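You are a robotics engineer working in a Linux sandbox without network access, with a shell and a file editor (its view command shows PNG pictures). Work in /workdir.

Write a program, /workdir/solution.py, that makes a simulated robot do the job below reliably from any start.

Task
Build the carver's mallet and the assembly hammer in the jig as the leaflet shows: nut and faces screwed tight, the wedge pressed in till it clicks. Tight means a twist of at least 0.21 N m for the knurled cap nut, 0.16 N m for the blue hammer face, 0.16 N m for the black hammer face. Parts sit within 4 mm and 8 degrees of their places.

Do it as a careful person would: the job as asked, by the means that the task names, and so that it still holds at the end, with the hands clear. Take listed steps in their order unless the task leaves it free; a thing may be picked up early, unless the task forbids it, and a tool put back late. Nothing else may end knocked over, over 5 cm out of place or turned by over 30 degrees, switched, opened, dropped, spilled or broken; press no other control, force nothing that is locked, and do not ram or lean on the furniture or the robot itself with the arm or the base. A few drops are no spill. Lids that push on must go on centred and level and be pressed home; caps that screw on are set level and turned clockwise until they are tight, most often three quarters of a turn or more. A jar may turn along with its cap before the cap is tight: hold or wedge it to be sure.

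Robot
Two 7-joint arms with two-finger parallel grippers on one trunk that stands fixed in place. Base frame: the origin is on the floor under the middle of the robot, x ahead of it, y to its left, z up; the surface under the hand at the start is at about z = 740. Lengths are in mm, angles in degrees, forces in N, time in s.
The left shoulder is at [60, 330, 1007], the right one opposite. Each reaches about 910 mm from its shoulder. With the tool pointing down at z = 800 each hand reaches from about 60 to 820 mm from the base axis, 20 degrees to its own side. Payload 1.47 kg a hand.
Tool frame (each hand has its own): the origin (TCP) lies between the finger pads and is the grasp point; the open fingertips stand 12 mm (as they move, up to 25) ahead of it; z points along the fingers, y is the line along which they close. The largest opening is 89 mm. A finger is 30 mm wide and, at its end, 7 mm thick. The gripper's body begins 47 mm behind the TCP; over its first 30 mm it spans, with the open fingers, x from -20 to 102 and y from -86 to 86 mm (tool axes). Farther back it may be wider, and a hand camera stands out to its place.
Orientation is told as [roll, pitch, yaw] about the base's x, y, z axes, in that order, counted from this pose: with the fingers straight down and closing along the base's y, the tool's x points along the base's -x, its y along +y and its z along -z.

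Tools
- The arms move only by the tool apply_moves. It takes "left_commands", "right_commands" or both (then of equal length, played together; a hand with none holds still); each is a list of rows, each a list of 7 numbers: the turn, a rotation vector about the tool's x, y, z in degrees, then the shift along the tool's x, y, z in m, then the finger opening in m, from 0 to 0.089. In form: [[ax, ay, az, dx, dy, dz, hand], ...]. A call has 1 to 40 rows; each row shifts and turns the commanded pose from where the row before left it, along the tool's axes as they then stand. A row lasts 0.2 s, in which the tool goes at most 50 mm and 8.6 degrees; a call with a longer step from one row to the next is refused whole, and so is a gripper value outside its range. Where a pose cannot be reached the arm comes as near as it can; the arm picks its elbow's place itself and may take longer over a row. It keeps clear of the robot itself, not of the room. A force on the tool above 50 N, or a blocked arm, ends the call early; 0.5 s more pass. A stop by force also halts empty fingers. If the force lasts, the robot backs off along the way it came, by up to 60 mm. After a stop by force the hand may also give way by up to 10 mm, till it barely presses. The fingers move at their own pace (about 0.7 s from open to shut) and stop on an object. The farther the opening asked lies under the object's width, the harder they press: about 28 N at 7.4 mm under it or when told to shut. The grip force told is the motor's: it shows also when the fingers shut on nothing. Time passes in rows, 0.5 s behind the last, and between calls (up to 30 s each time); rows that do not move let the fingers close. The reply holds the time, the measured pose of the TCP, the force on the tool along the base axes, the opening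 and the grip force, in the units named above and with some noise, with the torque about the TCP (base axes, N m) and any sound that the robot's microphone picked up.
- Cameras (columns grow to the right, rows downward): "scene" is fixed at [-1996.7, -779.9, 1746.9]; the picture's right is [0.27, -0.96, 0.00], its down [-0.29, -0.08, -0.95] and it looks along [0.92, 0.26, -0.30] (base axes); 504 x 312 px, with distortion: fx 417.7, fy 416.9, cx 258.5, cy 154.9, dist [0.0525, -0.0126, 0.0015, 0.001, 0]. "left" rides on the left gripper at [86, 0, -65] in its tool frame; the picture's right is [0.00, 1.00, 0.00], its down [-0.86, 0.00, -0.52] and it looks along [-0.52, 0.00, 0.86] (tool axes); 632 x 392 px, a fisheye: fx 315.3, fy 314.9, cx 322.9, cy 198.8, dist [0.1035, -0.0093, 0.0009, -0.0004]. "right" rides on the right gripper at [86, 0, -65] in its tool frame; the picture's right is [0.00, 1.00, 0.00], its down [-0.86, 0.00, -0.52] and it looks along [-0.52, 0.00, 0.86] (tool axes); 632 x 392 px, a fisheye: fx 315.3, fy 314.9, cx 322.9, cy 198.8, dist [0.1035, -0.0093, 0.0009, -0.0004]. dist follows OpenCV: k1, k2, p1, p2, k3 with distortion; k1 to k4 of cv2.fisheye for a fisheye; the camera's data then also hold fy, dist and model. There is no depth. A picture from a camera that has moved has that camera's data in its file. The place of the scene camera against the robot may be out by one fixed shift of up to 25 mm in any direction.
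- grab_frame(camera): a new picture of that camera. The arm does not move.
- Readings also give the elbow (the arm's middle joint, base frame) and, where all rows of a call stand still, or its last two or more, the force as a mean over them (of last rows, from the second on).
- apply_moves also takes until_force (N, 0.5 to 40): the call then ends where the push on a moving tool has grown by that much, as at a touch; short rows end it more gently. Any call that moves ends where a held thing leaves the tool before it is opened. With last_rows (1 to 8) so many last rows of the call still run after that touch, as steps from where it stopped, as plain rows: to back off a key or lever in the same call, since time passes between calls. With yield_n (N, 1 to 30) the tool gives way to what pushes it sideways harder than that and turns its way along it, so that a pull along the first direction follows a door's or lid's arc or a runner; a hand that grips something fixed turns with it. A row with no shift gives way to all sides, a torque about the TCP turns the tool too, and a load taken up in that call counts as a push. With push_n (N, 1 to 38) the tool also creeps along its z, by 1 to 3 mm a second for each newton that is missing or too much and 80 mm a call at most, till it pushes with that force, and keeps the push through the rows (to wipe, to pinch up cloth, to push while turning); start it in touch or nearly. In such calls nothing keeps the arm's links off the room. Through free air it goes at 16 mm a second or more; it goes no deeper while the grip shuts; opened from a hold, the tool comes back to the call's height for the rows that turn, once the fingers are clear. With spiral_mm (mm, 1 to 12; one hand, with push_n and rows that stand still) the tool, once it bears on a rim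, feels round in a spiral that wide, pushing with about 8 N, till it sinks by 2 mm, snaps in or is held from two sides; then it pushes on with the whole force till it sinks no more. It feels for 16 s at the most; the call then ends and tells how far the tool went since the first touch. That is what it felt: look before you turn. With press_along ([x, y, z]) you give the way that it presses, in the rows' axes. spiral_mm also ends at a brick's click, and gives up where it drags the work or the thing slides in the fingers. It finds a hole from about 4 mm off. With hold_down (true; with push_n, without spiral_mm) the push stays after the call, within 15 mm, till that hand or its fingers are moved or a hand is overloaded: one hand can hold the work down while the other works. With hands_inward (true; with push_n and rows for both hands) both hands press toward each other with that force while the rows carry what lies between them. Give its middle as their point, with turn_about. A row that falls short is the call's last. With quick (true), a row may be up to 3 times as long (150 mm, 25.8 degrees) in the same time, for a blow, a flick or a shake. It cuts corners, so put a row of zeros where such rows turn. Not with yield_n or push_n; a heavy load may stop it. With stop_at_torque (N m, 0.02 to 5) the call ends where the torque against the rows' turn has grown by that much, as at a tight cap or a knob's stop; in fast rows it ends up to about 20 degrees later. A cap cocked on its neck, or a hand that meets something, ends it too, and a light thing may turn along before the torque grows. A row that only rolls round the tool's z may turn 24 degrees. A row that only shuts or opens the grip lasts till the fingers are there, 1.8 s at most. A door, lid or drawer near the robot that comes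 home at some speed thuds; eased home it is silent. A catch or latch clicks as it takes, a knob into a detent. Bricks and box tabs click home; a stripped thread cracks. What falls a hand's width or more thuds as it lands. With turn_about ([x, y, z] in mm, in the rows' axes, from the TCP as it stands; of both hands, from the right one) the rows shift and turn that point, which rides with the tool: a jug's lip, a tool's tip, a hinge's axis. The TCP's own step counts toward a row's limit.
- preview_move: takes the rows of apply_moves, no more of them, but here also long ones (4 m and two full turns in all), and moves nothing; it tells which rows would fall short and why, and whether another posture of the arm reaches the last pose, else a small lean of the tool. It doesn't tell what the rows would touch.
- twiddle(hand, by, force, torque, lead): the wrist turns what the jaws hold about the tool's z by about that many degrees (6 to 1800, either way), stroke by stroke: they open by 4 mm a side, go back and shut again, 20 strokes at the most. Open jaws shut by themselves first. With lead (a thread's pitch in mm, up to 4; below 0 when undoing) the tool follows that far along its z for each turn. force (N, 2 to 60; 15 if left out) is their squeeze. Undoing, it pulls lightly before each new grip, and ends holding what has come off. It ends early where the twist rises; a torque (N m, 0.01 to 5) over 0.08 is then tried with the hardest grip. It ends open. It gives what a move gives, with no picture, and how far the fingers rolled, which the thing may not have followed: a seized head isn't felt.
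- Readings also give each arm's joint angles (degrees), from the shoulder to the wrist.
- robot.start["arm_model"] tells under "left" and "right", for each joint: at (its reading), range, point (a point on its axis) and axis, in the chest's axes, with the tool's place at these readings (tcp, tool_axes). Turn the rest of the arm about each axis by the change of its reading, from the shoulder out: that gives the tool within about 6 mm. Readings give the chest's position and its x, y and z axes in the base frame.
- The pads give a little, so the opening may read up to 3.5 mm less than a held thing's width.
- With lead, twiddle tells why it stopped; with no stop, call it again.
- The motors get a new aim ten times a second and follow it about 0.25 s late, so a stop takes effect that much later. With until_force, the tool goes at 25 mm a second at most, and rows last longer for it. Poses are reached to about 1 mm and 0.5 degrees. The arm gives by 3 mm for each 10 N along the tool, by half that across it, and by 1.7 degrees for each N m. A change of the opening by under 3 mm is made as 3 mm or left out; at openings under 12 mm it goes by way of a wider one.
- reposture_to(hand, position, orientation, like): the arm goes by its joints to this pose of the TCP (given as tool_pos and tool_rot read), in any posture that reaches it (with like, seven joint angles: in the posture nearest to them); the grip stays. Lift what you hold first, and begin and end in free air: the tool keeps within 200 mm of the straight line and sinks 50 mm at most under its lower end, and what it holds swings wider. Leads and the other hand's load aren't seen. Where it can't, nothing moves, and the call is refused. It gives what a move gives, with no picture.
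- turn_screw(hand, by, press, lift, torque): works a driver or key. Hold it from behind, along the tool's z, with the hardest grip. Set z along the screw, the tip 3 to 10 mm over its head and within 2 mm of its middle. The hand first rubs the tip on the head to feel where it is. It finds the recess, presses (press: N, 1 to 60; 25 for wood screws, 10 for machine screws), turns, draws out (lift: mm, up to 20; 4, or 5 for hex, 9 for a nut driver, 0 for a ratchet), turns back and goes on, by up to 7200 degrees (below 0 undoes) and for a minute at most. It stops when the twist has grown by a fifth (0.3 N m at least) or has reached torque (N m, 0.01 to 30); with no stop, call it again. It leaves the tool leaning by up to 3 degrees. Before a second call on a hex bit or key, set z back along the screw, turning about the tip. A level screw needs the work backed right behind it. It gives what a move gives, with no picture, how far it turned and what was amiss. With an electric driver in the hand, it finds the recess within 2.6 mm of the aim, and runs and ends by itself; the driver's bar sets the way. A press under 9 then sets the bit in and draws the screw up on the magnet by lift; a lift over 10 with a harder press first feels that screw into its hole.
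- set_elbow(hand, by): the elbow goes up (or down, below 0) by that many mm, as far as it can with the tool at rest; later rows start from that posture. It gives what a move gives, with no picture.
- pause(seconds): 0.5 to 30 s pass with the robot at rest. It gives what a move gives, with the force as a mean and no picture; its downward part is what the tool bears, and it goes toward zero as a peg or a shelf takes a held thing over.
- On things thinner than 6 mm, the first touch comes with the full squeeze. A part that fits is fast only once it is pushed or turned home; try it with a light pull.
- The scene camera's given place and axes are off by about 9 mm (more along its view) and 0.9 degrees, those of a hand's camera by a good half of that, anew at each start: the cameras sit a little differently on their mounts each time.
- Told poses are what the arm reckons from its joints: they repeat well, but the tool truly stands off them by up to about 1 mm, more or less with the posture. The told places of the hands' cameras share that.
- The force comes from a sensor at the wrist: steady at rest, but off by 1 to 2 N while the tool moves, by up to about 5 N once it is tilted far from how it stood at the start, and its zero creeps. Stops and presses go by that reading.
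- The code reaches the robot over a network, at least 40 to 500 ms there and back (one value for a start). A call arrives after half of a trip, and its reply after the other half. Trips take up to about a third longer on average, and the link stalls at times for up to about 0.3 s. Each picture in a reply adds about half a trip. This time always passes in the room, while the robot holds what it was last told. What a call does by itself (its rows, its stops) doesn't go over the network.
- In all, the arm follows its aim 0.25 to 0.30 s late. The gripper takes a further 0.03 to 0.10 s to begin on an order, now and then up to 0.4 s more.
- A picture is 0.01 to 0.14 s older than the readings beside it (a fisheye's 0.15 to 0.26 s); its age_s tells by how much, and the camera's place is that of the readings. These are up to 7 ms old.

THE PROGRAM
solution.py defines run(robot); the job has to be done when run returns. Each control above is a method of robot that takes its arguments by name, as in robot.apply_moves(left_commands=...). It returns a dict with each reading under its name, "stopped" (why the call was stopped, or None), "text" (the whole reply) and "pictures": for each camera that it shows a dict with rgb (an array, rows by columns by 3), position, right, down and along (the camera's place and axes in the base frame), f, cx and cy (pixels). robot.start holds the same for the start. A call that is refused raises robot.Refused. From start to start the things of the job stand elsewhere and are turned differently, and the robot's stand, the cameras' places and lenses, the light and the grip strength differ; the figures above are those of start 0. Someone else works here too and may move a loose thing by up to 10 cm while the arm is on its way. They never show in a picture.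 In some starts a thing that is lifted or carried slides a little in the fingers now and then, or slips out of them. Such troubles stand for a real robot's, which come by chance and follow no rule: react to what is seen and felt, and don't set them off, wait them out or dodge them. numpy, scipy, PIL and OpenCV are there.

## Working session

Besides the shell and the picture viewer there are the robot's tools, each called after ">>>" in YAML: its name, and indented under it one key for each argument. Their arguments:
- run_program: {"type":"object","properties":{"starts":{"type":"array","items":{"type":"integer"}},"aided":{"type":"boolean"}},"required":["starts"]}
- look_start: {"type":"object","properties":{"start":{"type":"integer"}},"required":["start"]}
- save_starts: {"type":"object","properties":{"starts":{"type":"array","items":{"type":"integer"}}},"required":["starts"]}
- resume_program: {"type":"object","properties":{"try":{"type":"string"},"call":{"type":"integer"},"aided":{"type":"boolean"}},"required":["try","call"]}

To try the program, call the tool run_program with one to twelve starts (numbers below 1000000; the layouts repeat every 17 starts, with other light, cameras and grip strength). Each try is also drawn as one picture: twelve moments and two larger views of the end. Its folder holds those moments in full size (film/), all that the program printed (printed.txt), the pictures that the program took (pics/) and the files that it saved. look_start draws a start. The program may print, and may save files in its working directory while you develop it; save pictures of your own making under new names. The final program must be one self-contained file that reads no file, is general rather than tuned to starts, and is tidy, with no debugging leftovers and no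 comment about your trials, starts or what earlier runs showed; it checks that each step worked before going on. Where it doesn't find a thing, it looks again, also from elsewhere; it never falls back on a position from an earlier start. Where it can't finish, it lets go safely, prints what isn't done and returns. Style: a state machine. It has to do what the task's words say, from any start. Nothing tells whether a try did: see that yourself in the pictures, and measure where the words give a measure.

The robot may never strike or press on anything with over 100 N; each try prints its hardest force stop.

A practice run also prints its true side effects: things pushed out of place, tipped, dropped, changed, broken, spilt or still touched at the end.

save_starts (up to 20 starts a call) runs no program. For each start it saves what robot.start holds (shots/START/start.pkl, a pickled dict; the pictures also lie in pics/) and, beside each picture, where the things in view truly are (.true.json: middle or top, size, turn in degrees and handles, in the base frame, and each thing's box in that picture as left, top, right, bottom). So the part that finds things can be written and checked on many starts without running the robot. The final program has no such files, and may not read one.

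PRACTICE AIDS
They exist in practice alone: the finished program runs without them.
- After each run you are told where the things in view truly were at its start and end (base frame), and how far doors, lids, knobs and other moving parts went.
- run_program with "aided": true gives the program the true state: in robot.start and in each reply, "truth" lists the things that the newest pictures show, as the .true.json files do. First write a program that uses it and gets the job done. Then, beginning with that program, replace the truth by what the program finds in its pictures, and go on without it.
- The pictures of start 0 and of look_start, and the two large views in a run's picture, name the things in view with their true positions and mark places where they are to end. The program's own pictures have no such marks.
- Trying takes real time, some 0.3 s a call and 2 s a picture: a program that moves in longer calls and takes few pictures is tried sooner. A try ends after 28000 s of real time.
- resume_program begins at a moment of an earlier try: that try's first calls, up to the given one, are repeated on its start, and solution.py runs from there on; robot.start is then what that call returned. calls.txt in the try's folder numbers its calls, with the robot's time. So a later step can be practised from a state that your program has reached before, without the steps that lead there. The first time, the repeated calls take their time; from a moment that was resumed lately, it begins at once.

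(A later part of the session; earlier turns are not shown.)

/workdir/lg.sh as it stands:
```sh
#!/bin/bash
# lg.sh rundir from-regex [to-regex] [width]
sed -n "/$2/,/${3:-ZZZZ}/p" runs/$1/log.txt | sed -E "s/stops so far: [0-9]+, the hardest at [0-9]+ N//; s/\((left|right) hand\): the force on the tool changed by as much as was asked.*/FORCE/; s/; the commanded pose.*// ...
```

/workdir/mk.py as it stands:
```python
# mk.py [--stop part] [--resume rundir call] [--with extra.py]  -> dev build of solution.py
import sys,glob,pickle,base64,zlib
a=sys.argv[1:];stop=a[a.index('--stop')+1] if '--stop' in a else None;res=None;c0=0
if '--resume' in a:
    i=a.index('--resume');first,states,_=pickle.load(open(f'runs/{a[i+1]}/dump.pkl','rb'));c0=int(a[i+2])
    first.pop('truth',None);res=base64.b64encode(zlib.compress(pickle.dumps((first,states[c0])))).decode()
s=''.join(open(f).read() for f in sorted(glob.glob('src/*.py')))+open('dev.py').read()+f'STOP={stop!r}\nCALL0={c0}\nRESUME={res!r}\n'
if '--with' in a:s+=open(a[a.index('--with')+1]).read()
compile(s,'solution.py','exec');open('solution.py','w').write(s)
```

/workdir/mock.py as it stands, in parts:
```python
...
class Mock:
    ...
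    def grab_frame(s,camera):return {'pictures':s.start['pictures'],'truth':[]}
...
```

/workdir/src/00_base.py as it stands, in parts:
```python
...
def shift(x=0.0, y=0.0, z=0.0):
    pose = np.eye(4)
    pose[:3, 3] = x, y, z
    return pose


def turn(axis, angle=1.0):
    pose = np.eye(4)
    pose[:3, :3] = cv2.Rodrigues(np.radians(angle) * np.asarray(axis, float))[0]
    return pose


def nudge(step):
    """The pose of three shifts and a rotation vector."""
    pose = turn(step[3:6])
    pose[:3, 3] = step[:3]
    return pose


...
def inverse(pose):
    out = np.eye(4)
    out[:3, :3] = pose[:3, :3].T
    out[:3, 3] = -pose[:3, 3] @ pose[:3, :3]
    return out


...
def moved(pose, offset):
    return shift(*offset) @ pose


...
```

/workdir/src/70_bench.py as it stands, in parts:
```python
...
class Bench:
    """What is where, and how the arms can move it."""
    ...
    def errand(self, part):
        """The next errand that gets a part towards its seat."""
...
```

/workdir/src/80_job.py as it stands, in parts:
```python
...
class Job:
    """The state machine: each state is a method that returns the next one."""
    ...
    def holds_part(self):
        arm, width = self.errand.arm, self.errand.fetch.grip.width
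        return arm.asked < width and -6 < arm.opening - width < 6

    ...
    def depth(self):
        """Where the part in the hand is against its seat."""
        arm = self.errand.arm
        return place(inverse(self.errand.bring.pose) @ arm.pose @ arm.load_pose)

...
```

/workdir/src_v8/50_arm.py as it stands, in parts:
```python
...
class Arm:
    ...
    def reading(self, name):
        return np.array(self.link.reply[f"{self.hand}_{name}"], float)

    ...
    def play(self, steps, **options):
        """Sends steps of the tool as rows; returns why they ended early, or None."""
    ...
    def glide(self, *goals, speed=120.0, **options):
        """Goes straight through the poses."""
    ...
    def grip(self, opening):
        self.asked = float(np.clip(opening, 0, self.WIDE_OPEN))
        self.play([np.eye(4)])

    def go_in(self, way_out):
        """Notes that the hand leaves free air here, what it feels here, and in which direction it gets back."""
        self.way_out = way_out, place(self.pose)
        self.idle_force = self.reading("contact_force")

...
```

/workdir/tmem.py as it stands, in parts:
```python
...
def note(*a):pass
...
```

View /workdir/v/a.png

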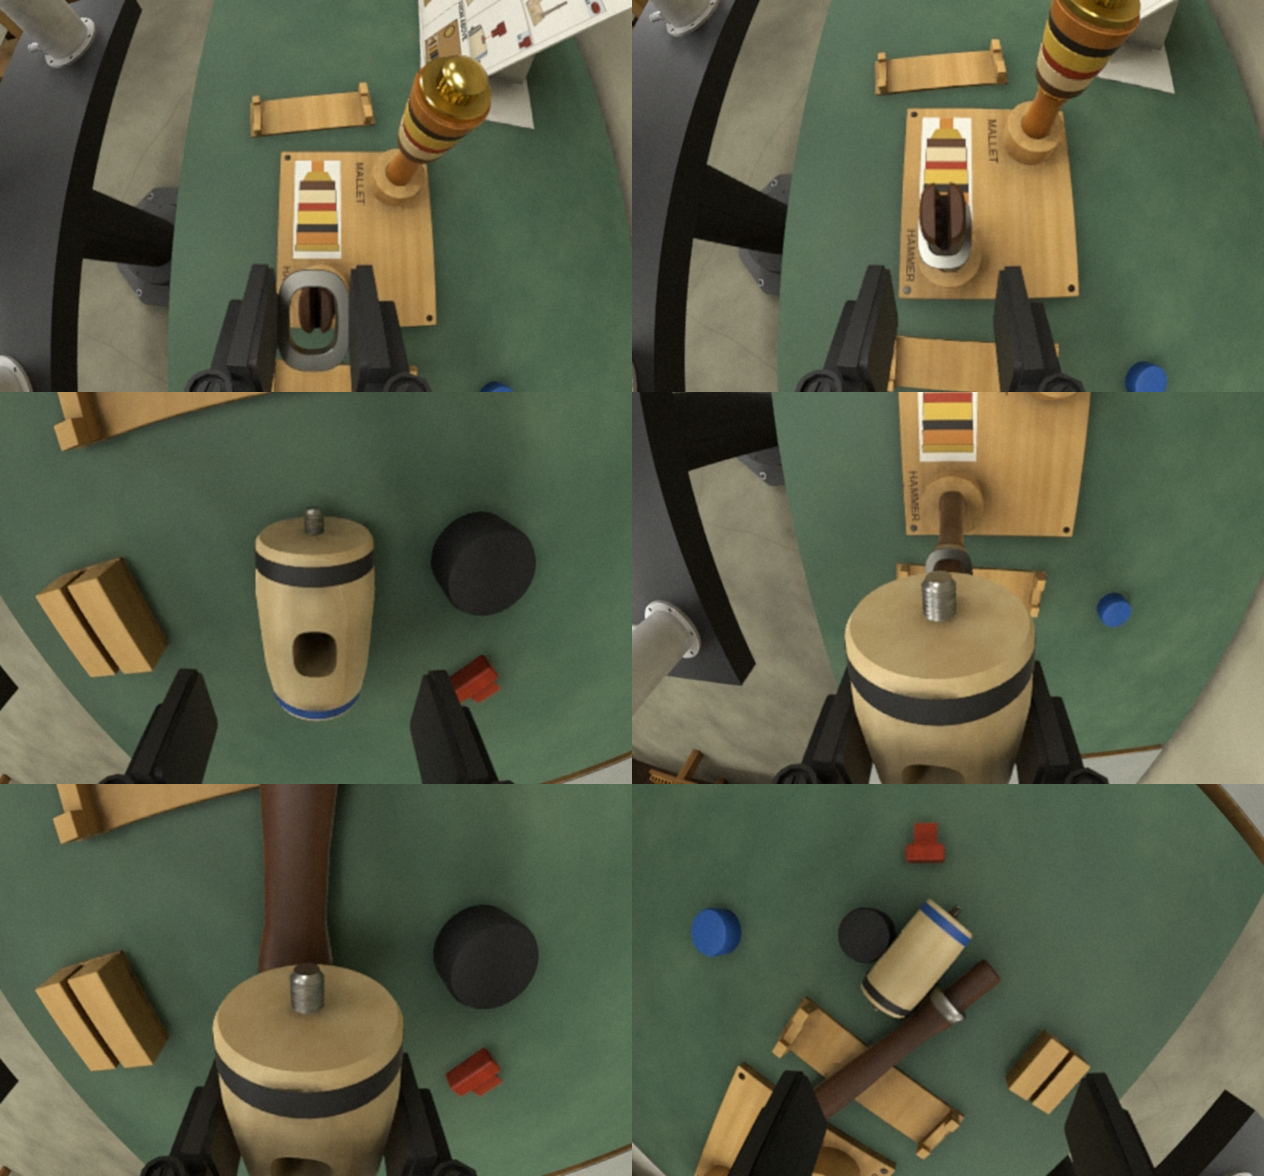

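```bash
cd /workdir; sed -n 500,537p runs/029_start102/calls.txt | awk '{printf "%s %.1f %s; ", $1,$2-p,substr($4,1,3);p=$2}'; echo; for d in runs/02[1-8]_*; do awk -v d=${d:5} '/^== /{f=($2=="insert"&&$4=="head")} f&&/left to go/{sub(/.*go /,"");gsub(/ +/," ");s=s $0} END{if(s)print d,s}' $d/log.txt; done | awk '{n=gsub(/\]/,"]"); if(n>1)print substr($0,1,330); else c++} END{print c,"single"}'; ./lg.sh 025_start60 "== insert hammer head" "== recover" 190 | head -24; ./lg.sh 027_start85 "== insert hammer head" "== choose" 190
```

```text
500 908.8 gra; 501 3.0 app; 502 1.3 rep; 503 1.3 app; 504 0.2 gra; 505 3.4 app; 506 1.1 app; 507 1.6 app; 508 3.7 app; 509 1.1 rep; 510 1.2 pau; 511 0.2 gra; 512 1.7 app; 513 2.0 app; 514 0.9 app; 515 1.4 app; 516 1.7 app; 517 1.4 app; 518 0.9 app; 519 1.4 app; 520 0.9 app; 521 1.3 app; 522 1.0 app; 523 1.3 app; 524 1.0 app; 525 1.3 app; 526 1.0 app; 527 1.3 app; 528 1.0 app; 529 1.4 app; 530 0.9 app; 531 1.3 app; 532 1.0 app; 533 1.3 app; 534 0.9 app; 535 1.4 app; 536 2.5 app; 537 4.1 app; 
025_start60 [ 0.73 -1.31 47.76][ 1.98 -2.36 47.76][-0.31 0.34 47.66][ 0.83 -1.86 47.66][ 1.59 0.64 47.86][-1.37 -1.26 47.76][ 3.43 -1.76 48.06][ 0.89 0.94 47.76][-1.02 -3.36 47.86][ 2.74 0.79 48.06][-2.06 0.74 48.06][ 1.93 -3.21 47.76][ 1.58 1.01 47.35][ 2.93 1.51 47.35][-0.27 2.06 47.15][ 1.53 -0.74 47.25][ 2.28 1.81 47.35][-0.
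36 single
== insert hammer head left tilt 0 after call 690 cpu 108
691 1147.2 apply l 1 [475.0, -120.5, 1025.0] F [0.3, 1.3, -0.6] M [-0.18, 0.06, -0.01] o 49.9 25.1 
692 1148.6 apply l 12 {uf: 8, yield_n: 2} [475.8, -121.3, 1021.3] F [0.7, 0.9, 1.3] M [-0.12, 0.1, 0.01] o 49.9 24.0 q [ 41 29 10 70 -5 82 -40] STOP 4 FORCE
 # left to go [ 0.73 -1.31 47.76]
693 1149.5 apply l 1 [475.7, -121.2, 1023.8] F [0.5, 0.8, -0.8] M [-0.13, 0.07, 0.01] o 49.9 24.7 
694 1150.8 apply l 12 {uf: 8, yield_n: 2} [477.0, -122.4, 1021.3] F [0.8, 0.7, 1.2] M [-0.08, 0.1, 0.01] o 49.9 24.4 q [ 41 29 10 69 -5 82 -40] STOP 4 FORCE
 # left to go [ 1.98 -2.36 47.76]
695 1151.7 apply l 1 [473.7, -119.4, 1023.4] F [0.5, 0.8, -1.1] M [-0.13, 0.08, 0.01] o 49.9 24.5 
696 1153.0 apply l 12 {uf: 8, yield_n: 2} [474.7, -119.6, 1021.2] F [0.5, 0.8, 0.0] M [-0.16, 0.07, 0.01] o 49.9 24.5 q [ 40 28 10 71 -5 81 -40] STOP 4 FORCE
 # left to go [-0.31 0.34 47.66]
697 1153.9 apply l 1 [475.5, -121.5, 1023.9] F [0.5, 0.7, -0.9] M [-0.12, 0.06, 0.01] o 49.9 24.8 
698 1155.2 apply l 12 {uf: 8, yield_n: 2} [475.9, -121.9, 1021.2] F [0.7, 0.8, 1.0] M [-0.09, 0.09, 0.01] o 49.9 24.7 q [ 41 29 10 69 -5 82 -40] STOP 4 FORCE
 # left to go [ 0.83 -1.86 47.66]
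699 1156.0 apply l 1 [477.0, -118.9, 1023.8] F [0.2, 0.8, -0.5] M [-0.09, 0.05, 0.0] o 49.9 24.6 
700 1157.3 apply l 12 {uf: 8, yield_n: 2} [476.6, -119.4, 1021.4] F [0.6, 0.9, 1.0] M [-0.1, 0.07, 0.01] o 49.9 24.9 q [ 40 28 10 70 -5 81 -40] STOP 4 FORCE
 # left to go [ 1.59 0.64 47.86]
701 1158.2 apply l 1 [473.1, -120.3, 1024.1] F [0.7, 0.8, -1.1] M [-0.13, 0.09, 0.01] o 49.9 24.3 
702 1159.5 apply l 12 {uf: 8, yield_n: 2} [473.7, -121.2, 1021.3] F [0.5, 0.7, 0.3] M [-0.11, 0.06, 0.0] o 49.9 24.4 q [ 40 28 10 70 -5 81 -40] STOP 4 FORCE
 # left to go [-1.37 -1.26 47.76]
703 1160.3 apply l 1 [477.1, -120.8, 1024.1] F [0.5, 0.8, -1.0] M [-0.13, 0.05, 0.0] o 49.9 24.9 
704 1161.7 apply l 12 {uf: 8, yield_n: 2} [478.5, -121.8, 1021.6] F [0.4, 1.0, 0.7] M [-0.11, 0.05, 0.0] o 49.9 24.7 q [ 40 29 10 69 -5 82 -40] STOP 4 FORCE
 # left to go [ 3.43 -1.76 48.06]
705 1162.7 apply l 1 [475.2, -117.7, 1024.1] F [0.7, 0.9, -0.9] M [-0.15, 0.08, 0.01] o 49.9 24.2 
706 1164.0 apply l 12 {uf: 8, yield_n: 2} [475.9, -119.0, 1021.3] F [0.6, 1.0, 0.8] M [-0.12, 0.08, 0.0] o 49.9 24.4 q [ 40 28 10 71 -5 81 -40] STOP 4 FORCE
== insert hammer head right tilt 0 after call 536 cpu 53
537 966.1 apply r 2 [574.1, -121.4, 1023.3] F [0.4, 0.4, -0.8] M [-0.07, 0.07, 0.01] o 50.0 20.5 
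538 969.3 apply r 12 {uf: 8, yield_n: 2} [576.3, -120.5, 971.8] F [-0.2, 0.5, 1.0] M [-0.03, 0.02, 0.01] o 50.0 20.5 q [ 21 17 1 95 0 69 -68] STOP 12 FORCE
 # left to go [1.67 0.56 0.73]
== let_go hammer head right tilt 0 after call 538 cpu 53
539 970.4 apply r 1 [576.2, -120.5, 971.8] F [-0.1, 0.4, 0.4] M [-0.07, 0.0, 0.0] o 60.0 0.0 
540 971.7 apply r 3 [576.1, -121.3, 1026.1] F [0.3, 0.3, 0.1] M [-0.05, 0.05, -0.01] o 60.0 0.0 
541 972.9 pause r [576.1, -121.2, 1026.5] F [0.1, 0.1, -0.1] M [-0.02, 0.02, -0.01] o 60.0 0.0 
542 pic right view 67
 # seated 0.72
== choose after call 542 cpu 53
```

```bash
cd /workdir; for d in runs/02[1-8]_*; do awk -v d=${d:5} '/^== /{if(n>1)print d,p,s; if(n==1)print "single",p; n=0;s="";f=($2=="insert");p=$3"_"$4} f&&/left to go/{sub(/.*go /,"");gsub(/[][]/,"");s=s" "$3;n++}' $d/log.txt; done > o1.txt; grep single o1.txt | sed 's/_left//;s/_right//' | sort | uniq -c | tr '\n' ';' | tr -s ' '; echo; grep -v single o1.txt | sort -k2 | cut -c1-120; grep -n "^HAMMER\|^MALLET\|^HEAD\|^PLATE\|^BLADE" src/15_parts.py; grep -n "def hammer_handle_shape" -A12 src/15_parts.py;  grep -n "def wedge_shape" -A8 src/15_parts.py; grep -n "def jig_shape" -A16 src/15_parts.py
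```

```text
 35 single black_face; 44 single black_ring; 34 single blue_face; 43 single brass_cone; 44 single brass_disc; 44 single brown_ring; 39 single cap_nut; 37 single collar; 43 single cream_ring; 55 single hammer_handle; 36 single hammer_head; 45 single mallet_handle; 44 single orange_ring; 44 single red_ring; 33 single wedge; 44 single yellow_ring;
026_start73 cap_nut  10.14 10.26 10.04 9.95
027_start78 cap_nut  12.62 12.41 12.72 8.62
025_start71 cap_nut  19.74 19.94 19.84 19.64 19.64 19.84 19.85 19.63 19.74 19.75 19.74 21.47
025_start71 cap_nut  19.82 19.83 19.92 20.02 20.13 19.92 19.93 20.12 20.02 19.83 20.12 20.03
027_start84 cap_nut  19.94 20.04 20.04 20.05 20.04 20.04 19.85 20.03 20.04 19.84 20.04 20.25
025_start71 cap_nut  20.05 20.06 20.05 19.95 20.05 20.04 19.86 19.84 19.84 19.97 19.95 19.85
026_start69 hammer_handle  37.6 8.78 0.33
028_start90 hammer_handle  4.21 4.
023_start50 hammer_handle  44.1 44.26 2.62
025_start60 hammer_head  47. 47.2 47.1 47.3 47.2 47.4 47.2 47.1 47.09 47.5 47.3 47.39
025_start60 hammer_head  47.15 47.05 47.06 47.25 47.15 46.85 47.25 46.86 47.45 47.05 47.26 47.05
025_start60 hammer_head  47.35 47.35 47.15 47.25 47.35 47.25 47.55 47.46 47.75 47.46 47.26 47.25
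025_start60 hammer_head  47.51 47.41 47.31 47.21 47.21 47.21 47.21 47.11 47.21 47.81 47.31 47.61
025_start60 hammer_head  47.68 47.39 47.79 47.58 47.49 47.98 47.39 47.39 47.49 47.59 47.69 47.49
025_start60 hammer_head  47.76 47.76 47.66 47.66 47.86 47.76 48.06 47.76 47.86 48.06 48.06 47.76
023_start50 mallet_handle  10.07 9.4 2.99
025_start60 mallet_handle  36.82 0.64
021_start46 mallet_handle  37.3 37.41 37.14 39.21 37.31 0.81
021_start47 mallet_handle  37.44 0.6
026_start76 mallet_handle  37.53 37.39 37.96 0.88
027_start80 mallet_handle  37.54 37.4 40.61 0.93
027_start82 mallet_handle  37.58 0.11
026_start73 mallet_handle  37.84 0.68
025_start61 mallet_handle  37.88 37.78 38.86 0.97
025_start71 mallet_handle  38.03 0.75
028_start93 mallet_handle  38.53 37.53 39.76 0.4
027_start78 mallet_handle  38.89 0.72
024_start8 mallet_handle  39.17 0.65
023_start51 mallet_handle  39.47 37.33 1.11
028_start97 mallet_handle  40.03 1.28
026_start60 wedge_right  19.26 10.87
5:PLATE_TOP, SOCKET_TOP = 10.3, 52.3
6:MALLET_SOCKET, HAMMER_SOCKET = (50.0, 70.3), (-45.8, -70.2)
7:MALLET_SHOULDER, SPINDLE_END, MALLET_END = 118.0, 222.0, 235.0
8:HAMMER_SHOULDER, HAMMER_END = 180.5, 237.0
9:HEAD_AXIS, HEAD_END, STUD_END = 22.0, 45.0, 54.0
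10:BLADE = 19.0
45:def hammer_handle_shape():
46-    shape = Shape(2.5)
47-    shape.add_loft([(0, 11.7, 16.1), (45, 11.7, 16.1), (90, 10.2, 14.5), (130, 9.3, 12), (155, 9.3, 12.2),
48-                    (175, 11.7, 15.6), (HAMMER_SHOULDER, 11.7, 15.6)], 2.8)
49-    shape.add_loft([(HAMMER_SHOULDER, 8.6, 11.9), (HAMMER_END, 8.6, 11.9)], 2.8)
50-    shape.add_rim(0 * Z, 11.7, 16.1, -1, 1, 2.8, 3.4)
51-    shape.add_rim(HAMMER_SHOULDER * Z, 11.7, 15.6, 1, 1, 2.8)
52-    shape.add_rim(HAMMER_END * Z, 8.6, 11.9, 1, 1, 2.8, 2.5)
53-    return shape
54-
55-
56-def ring_shape(height, top, bottom, bore, power=2):
57-    shape = Shape(1.8)
84:def wedge_shape():
85-    shape = Shape(1.2)
86-    shape.add_box((-6.9, -15.9, BLADE), (6.9, 15.9, 33), 1.4)
87-    shape.add_box((-0.5, -9.6, 0), (0.5, 9.6, BLADE + 4))
88-    return shape
89-
90-
91-def head_shape():
92-    shape = Shape()
13:def jig_shape():
14-    shape = Shape(3.0)
15-    shape.add_box((-100.3, -115.3, 0), (100.3, 115.3, PLATE_TOP), 0.3)
16-    shape.edges = shape.edges[shape.edges[:, 2] > PLATE_TOP - 0.01]
17-    for x, y in itertools.product((-91.7, 91.7), (-106.6, 106.6)):
18-        shape.add_rim((x, y, PLATE_TOP + 0.3), 4.2, 4.2, 1, 0)
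19-    card = PLATE_TOP + 0.8
20-    for x in (-80.5, -20.0):
21-        shape.add_line((x, 101.4, card), (x, -29.2, card))
22-    for y in (101.4, 60.5, 42.6, 32.2, 14.4, 4.2, -29.2):
23-        shape.add_line((-73, y, card), (-27, y, card))
24-    for (x, y), a, b, power in ((MALLET_SOCKET, 16.7, 16.7, 2), (HAMMER_SOCKET, 12.3, 16.8, 2.9)):
25-        shape.add_turned([(PLATE_TOP, 31.6), (SOCKET_TOP, 31.6)], shift(x, y))
26-        shape.add_loft([(PLATE_TOP, a, b), (SOCKET_TOP + 5, a, b)], power, shift(x, y), hollow=True)
27-        shape.add_rim((x, y, SOCKET_TOP), 31.6, 31.6, 1, 1)
28-        shape.add_rim((x, y, SOCKET_TOP), a, b, 1, 0, power)
29-    return shape
```

```bash
cd /workdir; cat > x_jam.py <<'E'

old_choose = Job.choose
def x_choose(self):
    b = self.bench
    b.done += [p for p in b.to_do if p.name not in ('hammer handle', 'collar', 'hammer head')]
    return old_choose(self) if self.tries < 3 else None
old_insert = Job.insert
def x_insert(self):
    arm, part, bring = self.errand.arm, self.errand.part, self.errand.bring
    if part.name != 'hammer head': return old_insert(self)
    spy = self.link.robot; R = np.random.default_rng(int(np.sum(spy.start['pictures']['left']['rgb'][::7, ::7])))
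    def truth(tag):
        CALLS[0] += 1; T = {t['name']: t for t in spy.robot.grab_frame(camera=arm.hand)['truth']}
        note('TRUTH', tag, *[(n[-6:], T[n]['centre'], T[n]['tilt'], T[n].get('yaw')) for n in ('oval hammer handle', 'banded hammer head') if n in T])
        return T.get('oval hammer handle', {'centre': [0, 0, 870]})['centre'][2] - 870
    arm.go_in(Z); t0 = self.link.reply['time']
    while self.link.reply['time'] < t0 + 300:
        off = R.normal(0, (0.8, 0.8, 0, 1.0, 1.0, 2.5)); top = bring.pose @ shift(z=part.seat.travel) @ nudge(off)
        tool = lambda rise: moved(top, (rise - part.seat.travel) * Z) @ inverse(arm.load_pose)
        down = lambda f, **k: (arm.glide(moved(arm.pose, (-6 - self.depth()[2]) * Z), speed=25, until_force=f, **k), self.depth()[2])[1]
        arm.glide(tool(part.seat.travel + 8)); rise = down(8, yield_n=2); note('TRIAL', off, rise)
        if not self.holds_part(): note('LOST'); return None
        if 4 < rise < part.seat.travel - 2:
            truth('jam'); arm.glide(moved(arm.pose, 4 * Z)); truth('lift4'); rise = down(8, yield_n=2); note('REMEDY again', rise)
            for way in R.permutation(['hard', 'wiggle', 'open', 'rock']):
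                if rise < 4: break
                if way == 'hard': rise = down(16, yield_n=2); note('REMEDY 16', rise); rise = rise if rise < 4 else down(30, yield_n=2)
                if way == 'wiggle': arm.play([turn(Z, a) for a in (2, 2, -2, -2, -2, -2, 2, 2)], push_n=8); rise = down(8, yield_n=2)
                if way == 'rock': arm.play([turn(ax, a) for ax in (X, Y) for a in (2, -2, -2, 2)], push_n=8); rise = down(8, yield_n=2)
                if way == 'open':
                    arm.grip(bring.opening); truth('open'); arm.grip(40); arm.glide(arm.pose); note('width', arm.opening)
                    if arm.opening < 49: arm.grip(bring.opening); arm.glide(bring.pose @ inverse(arm.load_pose)); arm.grip(40)
                    rise = down(8, yield_n=2)
                note('REMEDY', way, rise)
        arm.glide(moved(arm.pose, 20 * Z), speed=80); pull = arm.idle_force[2] - arm.reading('contact_force')[2]
        if pull > 0.6 and truth('pull %.1f' % pull) > 8:
            down(8, yield_n=2); arm.grip(bring.opening); arm.glide(bring.pose @ inverse(arm.load_pose)); arm.grip(40)
            arm.glide(moved(arm.pose, 20 * Z), speed=80)
            if truth('second pull') > 8: note('STUCK'); return None
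        arm.glide(moved(arm.pose, (part.seat.travel + 8 - self.depth()[2]) * Z), speed=80)
    return None
Job.insert, Job.choose = x_insert, x_choose
Bench.stays_in_reach = lambda self, part: True
Job.unclicked = None
E
python3 mk.py --with x_jam.py
```

```text
(no output)
```

>>> run_program:
  starts: [102,113,114,115,116,117,118,119,120,121]
  aided: true

```text
start 102: the program ran to its end; ended at 543 s after 333 calls; force stops 0; side effects: hammer barrel is still touched; picture: runs/030_start102/film.png
truly, at the start (base frame, mm): round mallet handle middle [575.0, 132.0, 770.0], turned -84.0 degrees; brass cone middle [655.0, 282.0, 747.0], turned -17.0 degrees; brown head ring middle [472.0, 303.0, 746.0], turned 63.0 degrees; cream head ring middle [747.0, 55.0, 749.0], turned -97.0 degrees; red head ring middle [555.0, 351.0, 745.0], turned -122.0 degrees; yellow head ring middle [818.0, -15.0, 749.0], turned -93.0 degrees; black head ring middle [560.0, 265.0, 745.0], turned -100.0 degrees; orange head ring middle [455.0, -34.0, 748.0], turned -78.0 degrees; brass disc middle [422.0, 165.0, 744.0], turned -103.0 degrees; oval hammer handle middle [607.0, -241.0, 767.0], turned -93.0 degrees; oval steel collar middle [459.0, -139.0, 746.0], turned -64.0 degrees; banded hammer head middle [590.0, -366.0, 762.0], turned 3.0 degrees; knurled cap nut middle [439.0, -232.0, 750.0], turned -155.0 degrees; red wedge middle [679.0, -449.0, 747.0], turned -144.0 degrees; blue hammer face middle [805.0, -273.0, 752.0], turned -109.0 degrees; black hammer face middle [673.0, -357.0, 752.0], turned -87.0 degrees
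truly, at the end (base frame, mm): round mallet handle middle [575.0, 132.0, 770.0], turned -84.0 degrees; brown head ring middle [472.0, 303.0, 746.0], turned 63.0 degrees; cream head ring middle [747.0, 55.0, 749.0], turned -97.0 degrees; red head ring middle [555.0, 351.0, 745.0], turned -122.0 degrees; yellow head ring middle [818.0, -15.0, 749.0], turned -93.0 degrees; black head ring middle [560.0, 265.0, 745.0], turned -100.0 degrees; orange head ring middle [455.0, -34.0, 748.0], turned -78.0 degrees; brass disc middle [422.0, 165.0, 744.0], turned -103.0 degrees; oval hammer handle middle [575.0, -120.0, 870.0], turned -86.0 degrees; oval steel collar middle [575.0, -121.0, 938.0], turned 95.0 degrees; banded hammer head middle [577.0, -118.0, 1019.0], turned -133.0 degrees; knurled cap nut middle [439.0, -232.0, 750.0], turned -155.0 degrees; blue hammer face middle [805.0, -273.0, 752.0], turned -109.0 degrees; black hammer face middle [673.0, -357.0, 752.0], turned -87.0 degrees; hammer rest middle [598.0, -240.0, 753.0], turned -93.0 degrees; slotted block middle [470.0, -350.0, 752.0], turned -90.0 degrees

start 113: the program ran to its end; ended at 514 s after 349 calls; force stops 0; side effects: hammer barrel is still touched; picture: runs/030_start113/film.png
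truly, at the start (base frame, mm): round mallet handle middle [472.0, 130.0, 770.0], turned -91.0 degrees; brass cone middle [346.0, 224.0, 747.0], turned -162.0 degrees; brown head ring middle [456.0, 398.0, 746.0], turned 113.0 degrees; cream head ring middle [713.0, -55.0, 749.0], turned 11.0 degrees; red head ring middle [305.0, 148.0, 745.0], turned 87.0 degrees; yellow head ring middle [357.0, 25.0, 749.0], turned -144.0 degrees; black head ring middle [659.0, 169.0, 745.0], turned -90.0 degrees; orange head ring middle [552.0, 247.0, 748.0], turned 121.0 degrees; brass disc middle [301.0, -69.0, 744.0], turned -84.0 degrees; oval hammer handle middle [472.0, -234.0, 767.0], turned -110.0 degrees; oval steel collar middle [390.0, -74.0, 746.0], turned 161.0 degrees; banded hammer head middle [492.0, -397.0, 762.0], turned 9.0 degrees; knurled cap nut middle [299.0, -149.0, 750.0], turned 103.0 degrees; red wedge middle [301.0, -384.0, 747.0], turned 42.0 degrees; blue hammer face middle [716.0, -425.0, 752.0], turned 2.0 degrees; black hammer face middle [643.0, -258.0, 752.0], turned -130.0 degrees
truly, at the end (base frame, mm): round mallet handle middle [472.0, 130.0, 770.0], turned -91.0 degrees; brass cone middle [346.0, 224.0, 747.0], turned -162.0 degrees; brown head ring middle [456.0, 398.0, 746.0], turned 113.0 degrees; cream head ring middle [713.0, -55.0, 749.0], turned 11.0 degrees; red head ring middle [305.0, 148.0, 745.0], turned 87.0 degrees; yellow head ring middle [357.0, 25.0, 749.0], turned -144.0 degrees; black head ring middle [659.0, 169.0, 745.0], turned -90.0 degrees; orange head ring middle [552.0, 247.0, 748.0], turned 121.0 degrees; brass disc middle [301.0, -69.0, 744.0], turned -84.0 degrees; oval hammer handle middle [474.0,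 -120.0, 870.0], turned 90.0 degrees; oval steel collar middle [474.0, -120.0, 938.0], turned -93.0 degrees; banded hammer head middle [473.0, -120.0, 1023.0], turned -18.0 degrees; knurled cap nut middle [299.0, -149.0, 750.0], turned 103.0 degrees; red wedge middle [301.0, -384.0, 747.0], turned 42.0 degrees; blue hammer face middle [716.0, -425.0, 752.0], turned 2.0 degrees; black hammer face middle [643.0, -258.0, 752.0], turned -130.0 degrees

start 114: the program ran to its end; ended at 520 s after 349 calls; force stops 0; side effects: hammer barrel is still touched; picture: runs/030_start114/film.png
truly, at the start (base frame, mm): round mallet handle middle [572.0, 75.0, 770.0], turned -79.0 degrees; brass cone middle [750.0, 44.0, 747.0], turned -8.0 degrees; brown head ring middle [613.0, 366.0, 746.0], turned -122.0 degrees; cream head ring middle [790.0, -33.0, 749.0], turned 3.0 degrees; red head ring middle [573.0, 268.0, 745.0], turned -94.0 degrees; yellow head ring middle [597.0, 169.0, 749.0], turned -178.0 degrees; black head ring middle [660.0, 252.0, 745.0], turned -21.0 degrees; orange head ring middle [748.0, 296.0, 748.0], turned 165.0 degrees; brass disc middle [449.0, -81.0, 744.0], turned -36.0 degrees; oval hammer handle middle [604.0, -262.0, 767.0], turned -92.0 degrees; oval steel collar middle [741.0, -461.0, 746.0], turned 7.0 degrees; banded hammer head middle [587.0, -390.0, 762.0], turned 38.0 degrees; knurled cap nut middle [428.0, 186.0, 750.0], turned 52.0 degrees; red wedge middle [787.0, -330.0, 747.0], turned 96.0 degrees; blue hammer face middle [498.0, -524.0, 752.0], turned 173.0 degrees; black hammer face middle [675.0, -359.0, 752.0], turned -88.0 degrees
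truly, at the end (base frame, mm): round mallet handle middle [572.0, 75.0, 770.0], turned -79.0 degrees; brass cone middle [750.0, 44.0, 747.0], turned -8.0 degrees; brown head ring middle [613.0, 366.0, 746.0], turned -122.0 degrees; cream head ring middle [790.0, -33.0, 749.0], turned 3.0 degrees; red head ring middle [573.0, 268.0, 745.0], turned -94.0 degrees; yellow head ring middle [597.0, 169.0, 749.0], turned -178.0 degrees; orange head ring middle [748.0, 296.0, 748.0], turned 165.0 degrees; brass disc middle [449.0, -81.0, 744.0], turned -36.0 degrees; oval hammer handle middle [575.0, -169.0, 870.0], turned -89.0 degrees; oval steel collar middle [575.0, -170.0, 938.0], turned 88.0 degrees; banded hammer head middle [574.0, -169.0, 1019.0], turned 37.0 degrees; knurled cap nut middle [428.0, 186.0, 750.0], turned 52.0 degrees; red wedge middle [787.0, -330.0, 747.0], turned 96.0 degrees; blue hammer face middle [498.0, -524.0, 752.0], turned 173.0 degrees; black hammer face middle [675.0, -359.0, 752.0], turned -88.0 degrees; hammer rest middle [596.0, -262.0, 753.0], turned -92.0 degrees

start 115: the program ran to its end; ended at 547 s after 315 calls; force stops 0; side effects: hammer barrel is still touched; picture: runs/030_start115/film.png
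truly, at the start (base frame, mm): round mallet handle middle [523.0, 230.0, 770.0], turned -91.0 degrees; brass cone middle [391.0, 81.0, 747.0], turned 104.0 degrees; brown head ring middle [708.0, 319.0, 746.0], turned -107.0 degrees; cream head ring middle [761.0, -43.0, 749.0], turned -152.0 degrees; red head ring middle [598.0, 325.0, 745.0], turned 176.0 degrees; yellow head ring middle [465.0, 453.0, 749.0], turned -63.0 degrees; black head ring middle [618.0, 446.0, 745.0], turned -83.0 degrees; orange head ring middle [371.0, 537.0, 748.0], turned -169.0 degrees; brass disc middle [456.0, 313.0, 744.0], turned 37.0 degrees; oval hammer handle middle [499.0, -131.0, 767.0], turned -96.0 degrees; oval steel collar middle [393.0, 156.0, 746.0], turned -44.0 degrees; banded hammer head middle [511.0, -259.0, 762.0], turned 13.0 degrees; knurled cap nut middle [402.0, -30.0, 750.0], turned 127.0 degrees; red wedge middle [589.0, -232.0, 747.0], turned -3.0 degrees; blue hammer face middle [586.0, -323.0, 752.0], turned -6.0 degrees; black hammer face middle [726.0, -198.0, 752.0], turned -75.0 degrees
truly, at the end (base frame, mm): round mallet handle middle [523.0, 230.0, 770.0], turned -91.0 degrees; brass cone middle [391.0, 81.0, 747.0], turned 104.0 degrees; brown head ring middle [708.0, 319.0, 746.0], turned -107.0 degrees; cream head ring middle [761.0, -43.0, 749.0], turned -152.0 degrees; red head ring middle [598.0, 325.0, 745.0], turned 176.0 degrees; yellow head ring middle [465.0, 453.0, 749.0], turned -63.0 degrees; black head ring middle [618.0, 446.0, 745.0], turned -83.0 degrees; orange head ring middle [371.0, 537.0, 748.0], turned -169.0 degrees; brass disc middle [456.0, 313.0, 744.0], turned 37.0 degrees; oval hammer handle middle [525.0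, -20.0, 870.0], turned -88.0 degrees; oval steel collar middle [524.0, -21.0, 938.0], turned 90.0 degrees; banded hammer head middle [525.0, -20.0, 1018.0], turned -38.0 degrees; knurled cap nut middle [402.0, -30.0, 750.0], turned 127.0 degrees; red wedge middle [589.0, -232.0, 747.0], turned -3.0 degrees; blue hammer face middle [586.0, -323.0, 752.0], turned -6.0 degrees; black hammer face middle [726.0, -198.0, 752.0], turned -75.0 degrees

start 116: the program ran to its end; ended at 549 s after 334 calls; force stops 0; side effects: hammer barrel is still touched; picture: runs/030_start116/film.png
truly, at the start (base frame, mm): round mallet handle middle [547.0, 138.0, 770.0], turned -91.0 degrees; brass cone middle [617.0, 316.0, 747.0], turned 72.0 degrees; brown head ring middle [694.0, 257.0, 746.0], turned -65.0 degrees; cream head ring middle [388.0, 362.0, 749.0], turned -64.0 degrees; red head ring middle [489.0, 270.0, 745.0], turned -80.0 degrees; yellow head ring middle [715.0, 117.0, 749.0], turned -6.0 degrees; black head ring middle [616.0, 234.0, 745.0], turned -178.0 degrees; orange head ring middle [726.0, -101.0, 748.0], turned -105.0 degrees; brass disc middle [396.0, 21.0, 744.0], turned 175.0 degrees; oval hammer handle middle [484.0, -244.0, 767.0], turned -91.0 degrees; oval steel collar middle [377.0, 257.0, 746.0], turned 99.0 degrees; banded hammer head middle [510.0, -408.0, 762.0], turned 39.0 degrees; knurled cap nut middle [529.0, 203.0, 750.0], turned 92.0 degrees; red wedge middle [594.0, -379.0, 747.0], turned -109.0 degrees; blue hammer face middle [676.0, -247.0, 752.0], turned 82.0 degrees; black hammer face middle [712.0, -330.0, 752.0], turned -61.0 degrees
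truly, at the end (base frame, mm): round mallet handle middle [547.0, 138.0, 770.0], turned -91.0 degrees; brass cone middle [617.0, 316.0, 747.0], turned 72.0 degrees; brown head ring middle [694.0, 257.0, 746.0], turned -65.0 degrees; cream head ring middle [388.0, 362.0, 749.0], turned -64.0 degrees; red head ring middle [489.0, 270.0, 745.0], turned -80.0 degrees; yellow head ring middle [715.0, 117.0, 749.0], turned -6.0 degrees; black head ring middle [616.0, 234.0, 745.0], turned -178.0 degrees; orange head ring middle [726.0, -101.0, 748.0], turned -105.0 degrees; brass disc middle [396.0, 21.0, 744.0], turned 175.0 degrees; oval hammer handle middle [525.0, -120.0, 870.0], turned -88.0 degrees; oval steel collar middle [525.0, -120.0, 938.0], turned -89.0 degrees; banded hammer head middle [524.0, -119.0, 1019.0], turned -105.0 degrees; knurled cap nut middle [529.0, 203.0, 750.0], turned 92.0 degrees; red wedge middle [594.0, -379.0, 747.0], turned -109.0 degrees; blue hammer face middle [676.0, -247.0, 752.0], turned 82.0 degrees; black hammer face middle [712.0, -330.0, 752.0], turned -61.0 degrees

start 117: the program ran to its end; ended at 756 s after 462 calls; force stops 0; side effects: hammer barrel is still touched; picture: runs/030_start117/film.png
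truly, at the start (base frame, mm): round mallet handle middle [535.0, 174.0, 770.0], turned -93.0 degrees; brass cone middle [712.0, 318.0, 747.0], turned 144.0 degrees; brown head ring middle [616.0, 366.0, 746.0], turned 108.0 degrees; cream head ring middle [705.0, 219.0, 749.0], turned 31.0 degrees; red head ring middle [601.0, 279.0, 745.0], turned -17.0 degrees; yellow head ring middle [699.0, 60.0, 749.0], turned 138.0 degrees; black head ring middle [514.0, 277.0, 745.0], turned 116.0 degrees; orange head ring middle [403.0, 293.0, 748.0], turned 132.0 degrees; brass disc middle [363.0, 147.0, 744.0], turned -28.0 degrees; oval hammer handle middle [554.0, -200.0, 767.0], turned -83.0 degrees; oval steel collar middle [389.0, 63.0, 746.0], turned -98.0 degrees; banded hammer head middle [517.0, -340.0, 762.0], turned 8.0 degrees; knurled cap nut middle [422.0, -67.0, 750.0], turned 135.0 degrees; red wedge middle [340.0, -281.0, 747.0], turned 64.0 degrees; blue hammer face middle [736.0, -260.0, 752.0], turned -179.0 degrees; black hammer face middle [595.0, -302.0, 752.0], turned -115.0 degrees
truly, at the end (base frame, mm): round mallet handle middle [535.0, 174.0, 770.0], turned -93.0 degrees; brass cone middle [712.0, 318.0, 747.0], turned 144.0 degrees; brown head ring middle [616.0, 366.0, 746.0], turned 108.0 degrees; cream head ring middle [705.0, 219.0, 749.0], turned 31.0 degrees; red head ring middle [601.0, 279.0, 745.0], turned -17.0 degrees; yellow head ring middle [699.0, 60.0, 749.0], turned 138.0 degrees; black head ring middle [514.0, 277.0, 745.0], turned 116.0 degrees; orange head ring middle [403.0, 293.0, 748.0], turned 132.0 degrees; brass disc middle [363.0, 147.0, 744.0], turned -28.0 degrees; oval hammer handle middle [525.0, -70.0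, 870.0], turned -89.0 degrees; oval steel collar middle [525.0, -70.0, 938.0], turned -88.0 degrees; banded hammer head middle [523.0, -71.0, 1018.0], turned -91.0 degrees; knurled cap nut middle [422.0, -67.0, 750.0], turned 135.0 degrees; red wedge middle [340.0, -281.0, 747.0], turned 64.0 degrees; blue hammer face middle [736.0, -260.0, 752.0], turned -179.0 degrees; black hammer face middle [595.0, -302.0, 752.0], turned -115.0 degrees
Setback: the right arm was stopped on its way: stopped in row 5 (right hand): the held thing left the tool; the commanded pose is now the measured one.

start 118: the program ran to its end; ended at 595 s after 323 calls; force stops 0; side effects: hammer barrel is still touched; picture: runs/030_start118/film.png
truly, at the start (base frame, mm): round mallet handle middle [444.0, 178.0, 770.0], turned -80.0 degrees; brass cone middle [528.0, 346.0, 747.0], turned 35.0 degrees; brown head ring middle [502.0, 448.0, 746.0], turned -46.0 degrees; cream head ring middle [595.0, 261.0, 749.0], turned -96.0 degrees; red head ring middle [386.0, 372.0, 745.0], turned 11.0 degrees; yellow head ring middle [308.0, 387.0, 749.0], turned 93.0 degrees; black head ring middle [358.0, 478.0, 745.0], turned 152.0 degrees; orange head ring middle [378.0, 265.0, 748.0], turned -97.0 degrees; brass disc middle [335.0, 3.0, 744.0], turned -98.0 degrees; oval hammer handle middle [455.0, -194.0, 767.0], turned -88.0 degrees; oval steel collar middle [362.0, -83.0, 746.0], turned -38.0 degrees; banded hammer head middle [484.0, -307.0, 762.0], turned 31.0 degrees; knurled cap nut middle [640.0, 184.0, 750.0], turned -178.0 degrees; red wedge middle [651.0, -400.0, 747.0], turned 121.0 degrees; blue hammer face middle [485.0, -426.0, 752.0], turned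 89.0 degrees; black hammer face middle [583.0, -317.0, 752.0], turned -115.0 degrees
truly, at the end (base frame, mm): round mallet handle middle [444.0, 178.0, 770.0], turned -80.0 degrees; brown head ring middle [502.0, 448.0, 746.0], turned -46.0 degrees; cream head ring middle [595.0, 261.0, 749.0], turned -96.0 degrees; red head ring middle [386.0, 372.0, 745.0], turned 11.0 degrees; yellow head ring middle [308.0, 387.0, 749.0], turned 93.0 degrees; black head ring middle [358.0, 478.0, 745.0], turned 152.0 degrees; orange head ring middle [378.0, 265.0, 748.0], turned -97.0 degrees; brass disc middle [335.0, 3.0, 744.0], turned -98.0 degrees; oval hammer handle middle [475.0, -70.0, 870.0], turned -90.0 degrees; oval steel collar middle [475.0, -71.0, 938.0], turned 89.0 degrees; banded hammer head middle [473.0, -68.0, 1020.0], turned -30.0 degrees; knurled cap nut middle [640.0, 184.0, 750.0], turned -178.0 degrees; red wedge middle [651.0, -400.0, 747.0], turned 121.0 degrees; blue hammer face middle [485.0, -426.0, 752.0], turned 89.0 degrees; black hammer face middle [583.0, -317.0, 752.0], turned -115.0 degrees; hammer rest middle [446.0, -194.0, 753.0], turned -88.0 degrees

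start 119: the program ran to its end; ended at 498 s after 328 calls; force stops 0; side effects: hammer barrel is still touched; picture: runs/030_start119/film.png
truly, at the start (base frame, mm): round mallet handle middle [575.0, 132.0, 770.0], turned -84.0 degrees; brass cone middle [655.0, 282.0, 747.0], turned -17.0 degrees; brown head ring middle [472.0, 303.0, 746.0], turned 63.0 degrees; cream head ring middle [747.0, 55.0, 749.0], turned -97.0 degrees; red head ring middle [555.0, 351.0, 745.0], turned -122.0 degrees; yellow head ring middle [818.0, -15.0, 749.0], turned -93.0 degrees; black head ring middle [560.0, 265.0, 745.0], turned -100.0 degrees; orange head ring middle [455.0, -34.0, 748.0], turned -78.0 degrees; brass disc middle [422.0, 165.0, 744.0], turned -103.0 degrees; oval hammer handle middle [607.0, -241.0, 767.0], turned -93.0 degrees; oval steel collar middle [459.0, -139.0, 746.0], turned -64.0 degrees; banded hammer head middle [590.0, -366.0, 762.0], turned 3.0 degrees; knurled cap nut middle [439.0, -232.0, 750.0], turned -155.0 degrees; red wedge middle [679.0, -449.0, 747.0], turned -144.0 degrees; blue hammer face middle [805.0, -273.0, 752.0], turned -109.0 degrees; black hammer face middle [673.0, -357.0, 752.0], turned -87.0 degrees
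truly, at the end (base frame, mm): round mallet handle middle [575.0, 132.0, 770.0], turned -84.0 degrees; brass cone middle [655.0, 282.0, 747.0], turned -17.0 degrees; brown head ring middle [472.0, 303.0, 746.0], turned 63.0 degrees; cream head ring middle [747.0, 55.0, 749.0], turned -97.0 degrees; red head ring middle [555.0, 351.0, 745.0], turned -122.0 degrees; yellow head ring middle [818.0, -15.0, 749.0], turned -93.0 degrees; black head ring middle [560.0, 265.0, 745.0], turned -100.0 degrees; orange head ring middle [455.0, -34.0, 748.0], turned -78.0 degrees; brass disc middle [422.0, 165.0, 744.0], turned -103.0 degrees; oval hammer handle middle [563.0, -125.0, 913.0], turned -87.0 degrees; oval steel collar middle [571.0, -124.0, 980.0], turned -88.0 degrees; banded hammer head middle [575.0, -123.0, 1015.0], turned -172.0 degrees; knurled cap nut middle [439.0, -232.0, 750.0], turned -155.0 degrees; red wedge middle [679.0, -449.0, 747.0], turned -144.0 degrees; blue hammer face middle [805.0, -273.0, 752.0], turned -109.0 degrees; black hammer face middle [673.0, -357.0, 752.0], turned -87.0 degrees
Setback: the collar is not in the fingers.

start 120: the program ran to its end; ended at 743 s after 348 calls; force stops 0; side effects: hammer barrel is still touched; picture: runs/030_start120/film.png
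truly, at the start (base frame, mm): round mallet handle middle [488.0, 25.0, 770.0], turned -94.0 degrees; brass cone middle [356.0, 304.0, 747.0], turned -122.0 degrees; brown head ring middle [353.0, 229.0, 746.0], turned 8.0 degrees; cream head ring middle [671.0, 96.0, 749.0], turned 150.0 degrees; red head ring middle [317.0, -2.0, 745.0], turned -108.0 degrees; yellow head ring middle [715.0, -85.0, 749.0], turned -133.0 degrees; black head ring middle [475.0, 227.0, 745.0], turned -149.0 degrees; orange head ring middle [423.0, 124.0, 748.0], turned -62.0 degrees; brass disc middle [533.0, 105.0, 744.0], turned -72.0 degrees; oval hammer handle middle [526.0, -362.0, 767.0], turned -90.0 degrees; oval steel collar middle [354.0, -302.0, 746.0], turned 69.0 degrees; banded hammer head middle [466.0, -465.0, 762.0], turned 26.0 degrees; knurled cap nut middle [345.0, 149.0, 750.0], turned 120.0 degrees; red wedge middle [373.0, -129.0, 747.0], turned -11.0 degrees; blue hammer face middle [557.0, -598.0, 752.0], turned -174.0 degrees; black hammer face middle [623.0, -443.0, 752.0], turned -62.0 degrees
truly, at the end (base frame, mm): round mallet handle middle [488.0, 25.0, 770.0], turned -94.0 degrees; brass cone middle [356.0, 304.0, 747.0], turned -122.0 degrees; brown head ring middle [353.0, 229.0, 746.0], turned 8.0 degrees; cream head ring middle [671.0, 96.0, 749.0], turned 150.0 degrees; red head ring middle [317.0, -2.0, 745.0], turned -108.0 degrees; yellow head ring middle [715.0, -85.0, 749.0], turned -133.0 degrees; black head ring middle [475.0, 227.0, 745.0], turned -149.0 degrees; orange head ring middle [423.0, 124.0, 748.0], turned -62.0 degrees; brass disc middle [533.0, 105.0, 744.0], turned -72.0 degrees; oval hammer handle middle [475.0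, -220.0, 870.0], turned 93.0 degrees; oval steel collar middle [475.0, -220.0, 938.0], turned 92.0 degrees; banded hammer head middle [477.0, -218.0, 1018.0], turned -52.0 degrees; knurled cap nut middle [345.0, 149.0, 750.0], turned 120.0 degrees; red wedge middle [373.0, -129.0, 747.0], turned -11.0 degrees; blue hammer face middle [557.0, -598.0, 752.0], turned -174.0 degrees; black hammer face middle [623.0, -443.0, 752.0], turned -62.0 degrees
Setback: the collar is not in the fingers.

start 121: the program ran to its end; ended at 517 s after 317 calls; force stops 0; side effects: hammer barrel is still touched; picture: runs/030_start121/film.png
truly, at the start (base frame, mm): round mallet handle middle [589.0, 70.0, 770.0], turned -91.0 degrees; brass cone middle [426.0, 125.0, 747.0], turned -73.0 degrees; brown head ring middle [648.0, 256.0, 746.0], turned 54.0 degrees; cream head ring middle [643.0, 147.0, 749.0], turned 114.0 degrees; red head ring middle [435.0, 244.0, 745.0], turned 136.0 degrees; yellow head ring middle [823.0, -40.0, 749.0], turned -145.0 degrees; black head ring middle [473.0, 340.0, 745.0], turned -93.0 degrees; orange head ring middle [543.0, 249.0, 748.0], turned -167.0 degrees; brass disc middle [429.0, -30.0, 744.0], turned 125.0 degrees; oval hammer handle middle [516.0, -275.0, 767.0], turned -86.0 degrees; oval steel collar middle [424.0, -179.0, 746.0], turned 129.0 degrees; banded hammer head middle [563.0, -422.0, 762.0], turned 42.0 degrees; knurled cap nut middle [794.0, -118.0, 750.0], turned -165.0 degrees; red wedge middle [672.0, -518.0, 747.0], turned -109.0 degrees; blue hammer face middle [869.0, -235.0, 752.0], turned -49.0 degrees; black hammer face middle [676.0, -291.0, 752.0], turned -94.0 degrees
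truly, at the end (base frame, mm): round mallet handle middle [589.0, 70.0, 770.0], turned -91.0 degrees; brass cone middle [426.0, 125.0, 747.0], turned -73.0 degrees; brown head ring middle [648.0, 256.0, 746.0], turned 54.0 degrees; cream head ring middle [643.0, 147.0, 749.0], turned 114.0 degrees; red head ring middle [435.0, 244.0, 745.0], turned 136.0 degrees; yellow head ring middle [823.0, -40.0, 749.0], turned -145.0 degrees; black head ring middle [473.0, 340.0, 745.0], turned -93.0 degrees; orange head ring middle [543.0, 249.0, 748.0], turned -167.0 degrees; brass disc middle [429.0, -30.0, 744.0], turned 125.0 degrees; oval hammer handle middle [575.0, -170.0, 870.0], turned -88.0 degrees; oval steel collar middle [575.0, -171.0, 938.0], turned 94.0 degrees; banded hammer head middle [575.0, -169.0, 1018.0], turned -118.0 degrees; knurled cap nut middle [794.0, -118.0, 750.0], turned -165.0 degrees; blue hammer face middle [869.0, -235.0, 752.0], turned -49.0 degrees; black hammer face middle [676.0, -291.0, 752.0], turned -94.0 degrees; hammer rest middle [508.0, -276.0, 753.0], turned -86.0 degrees
```

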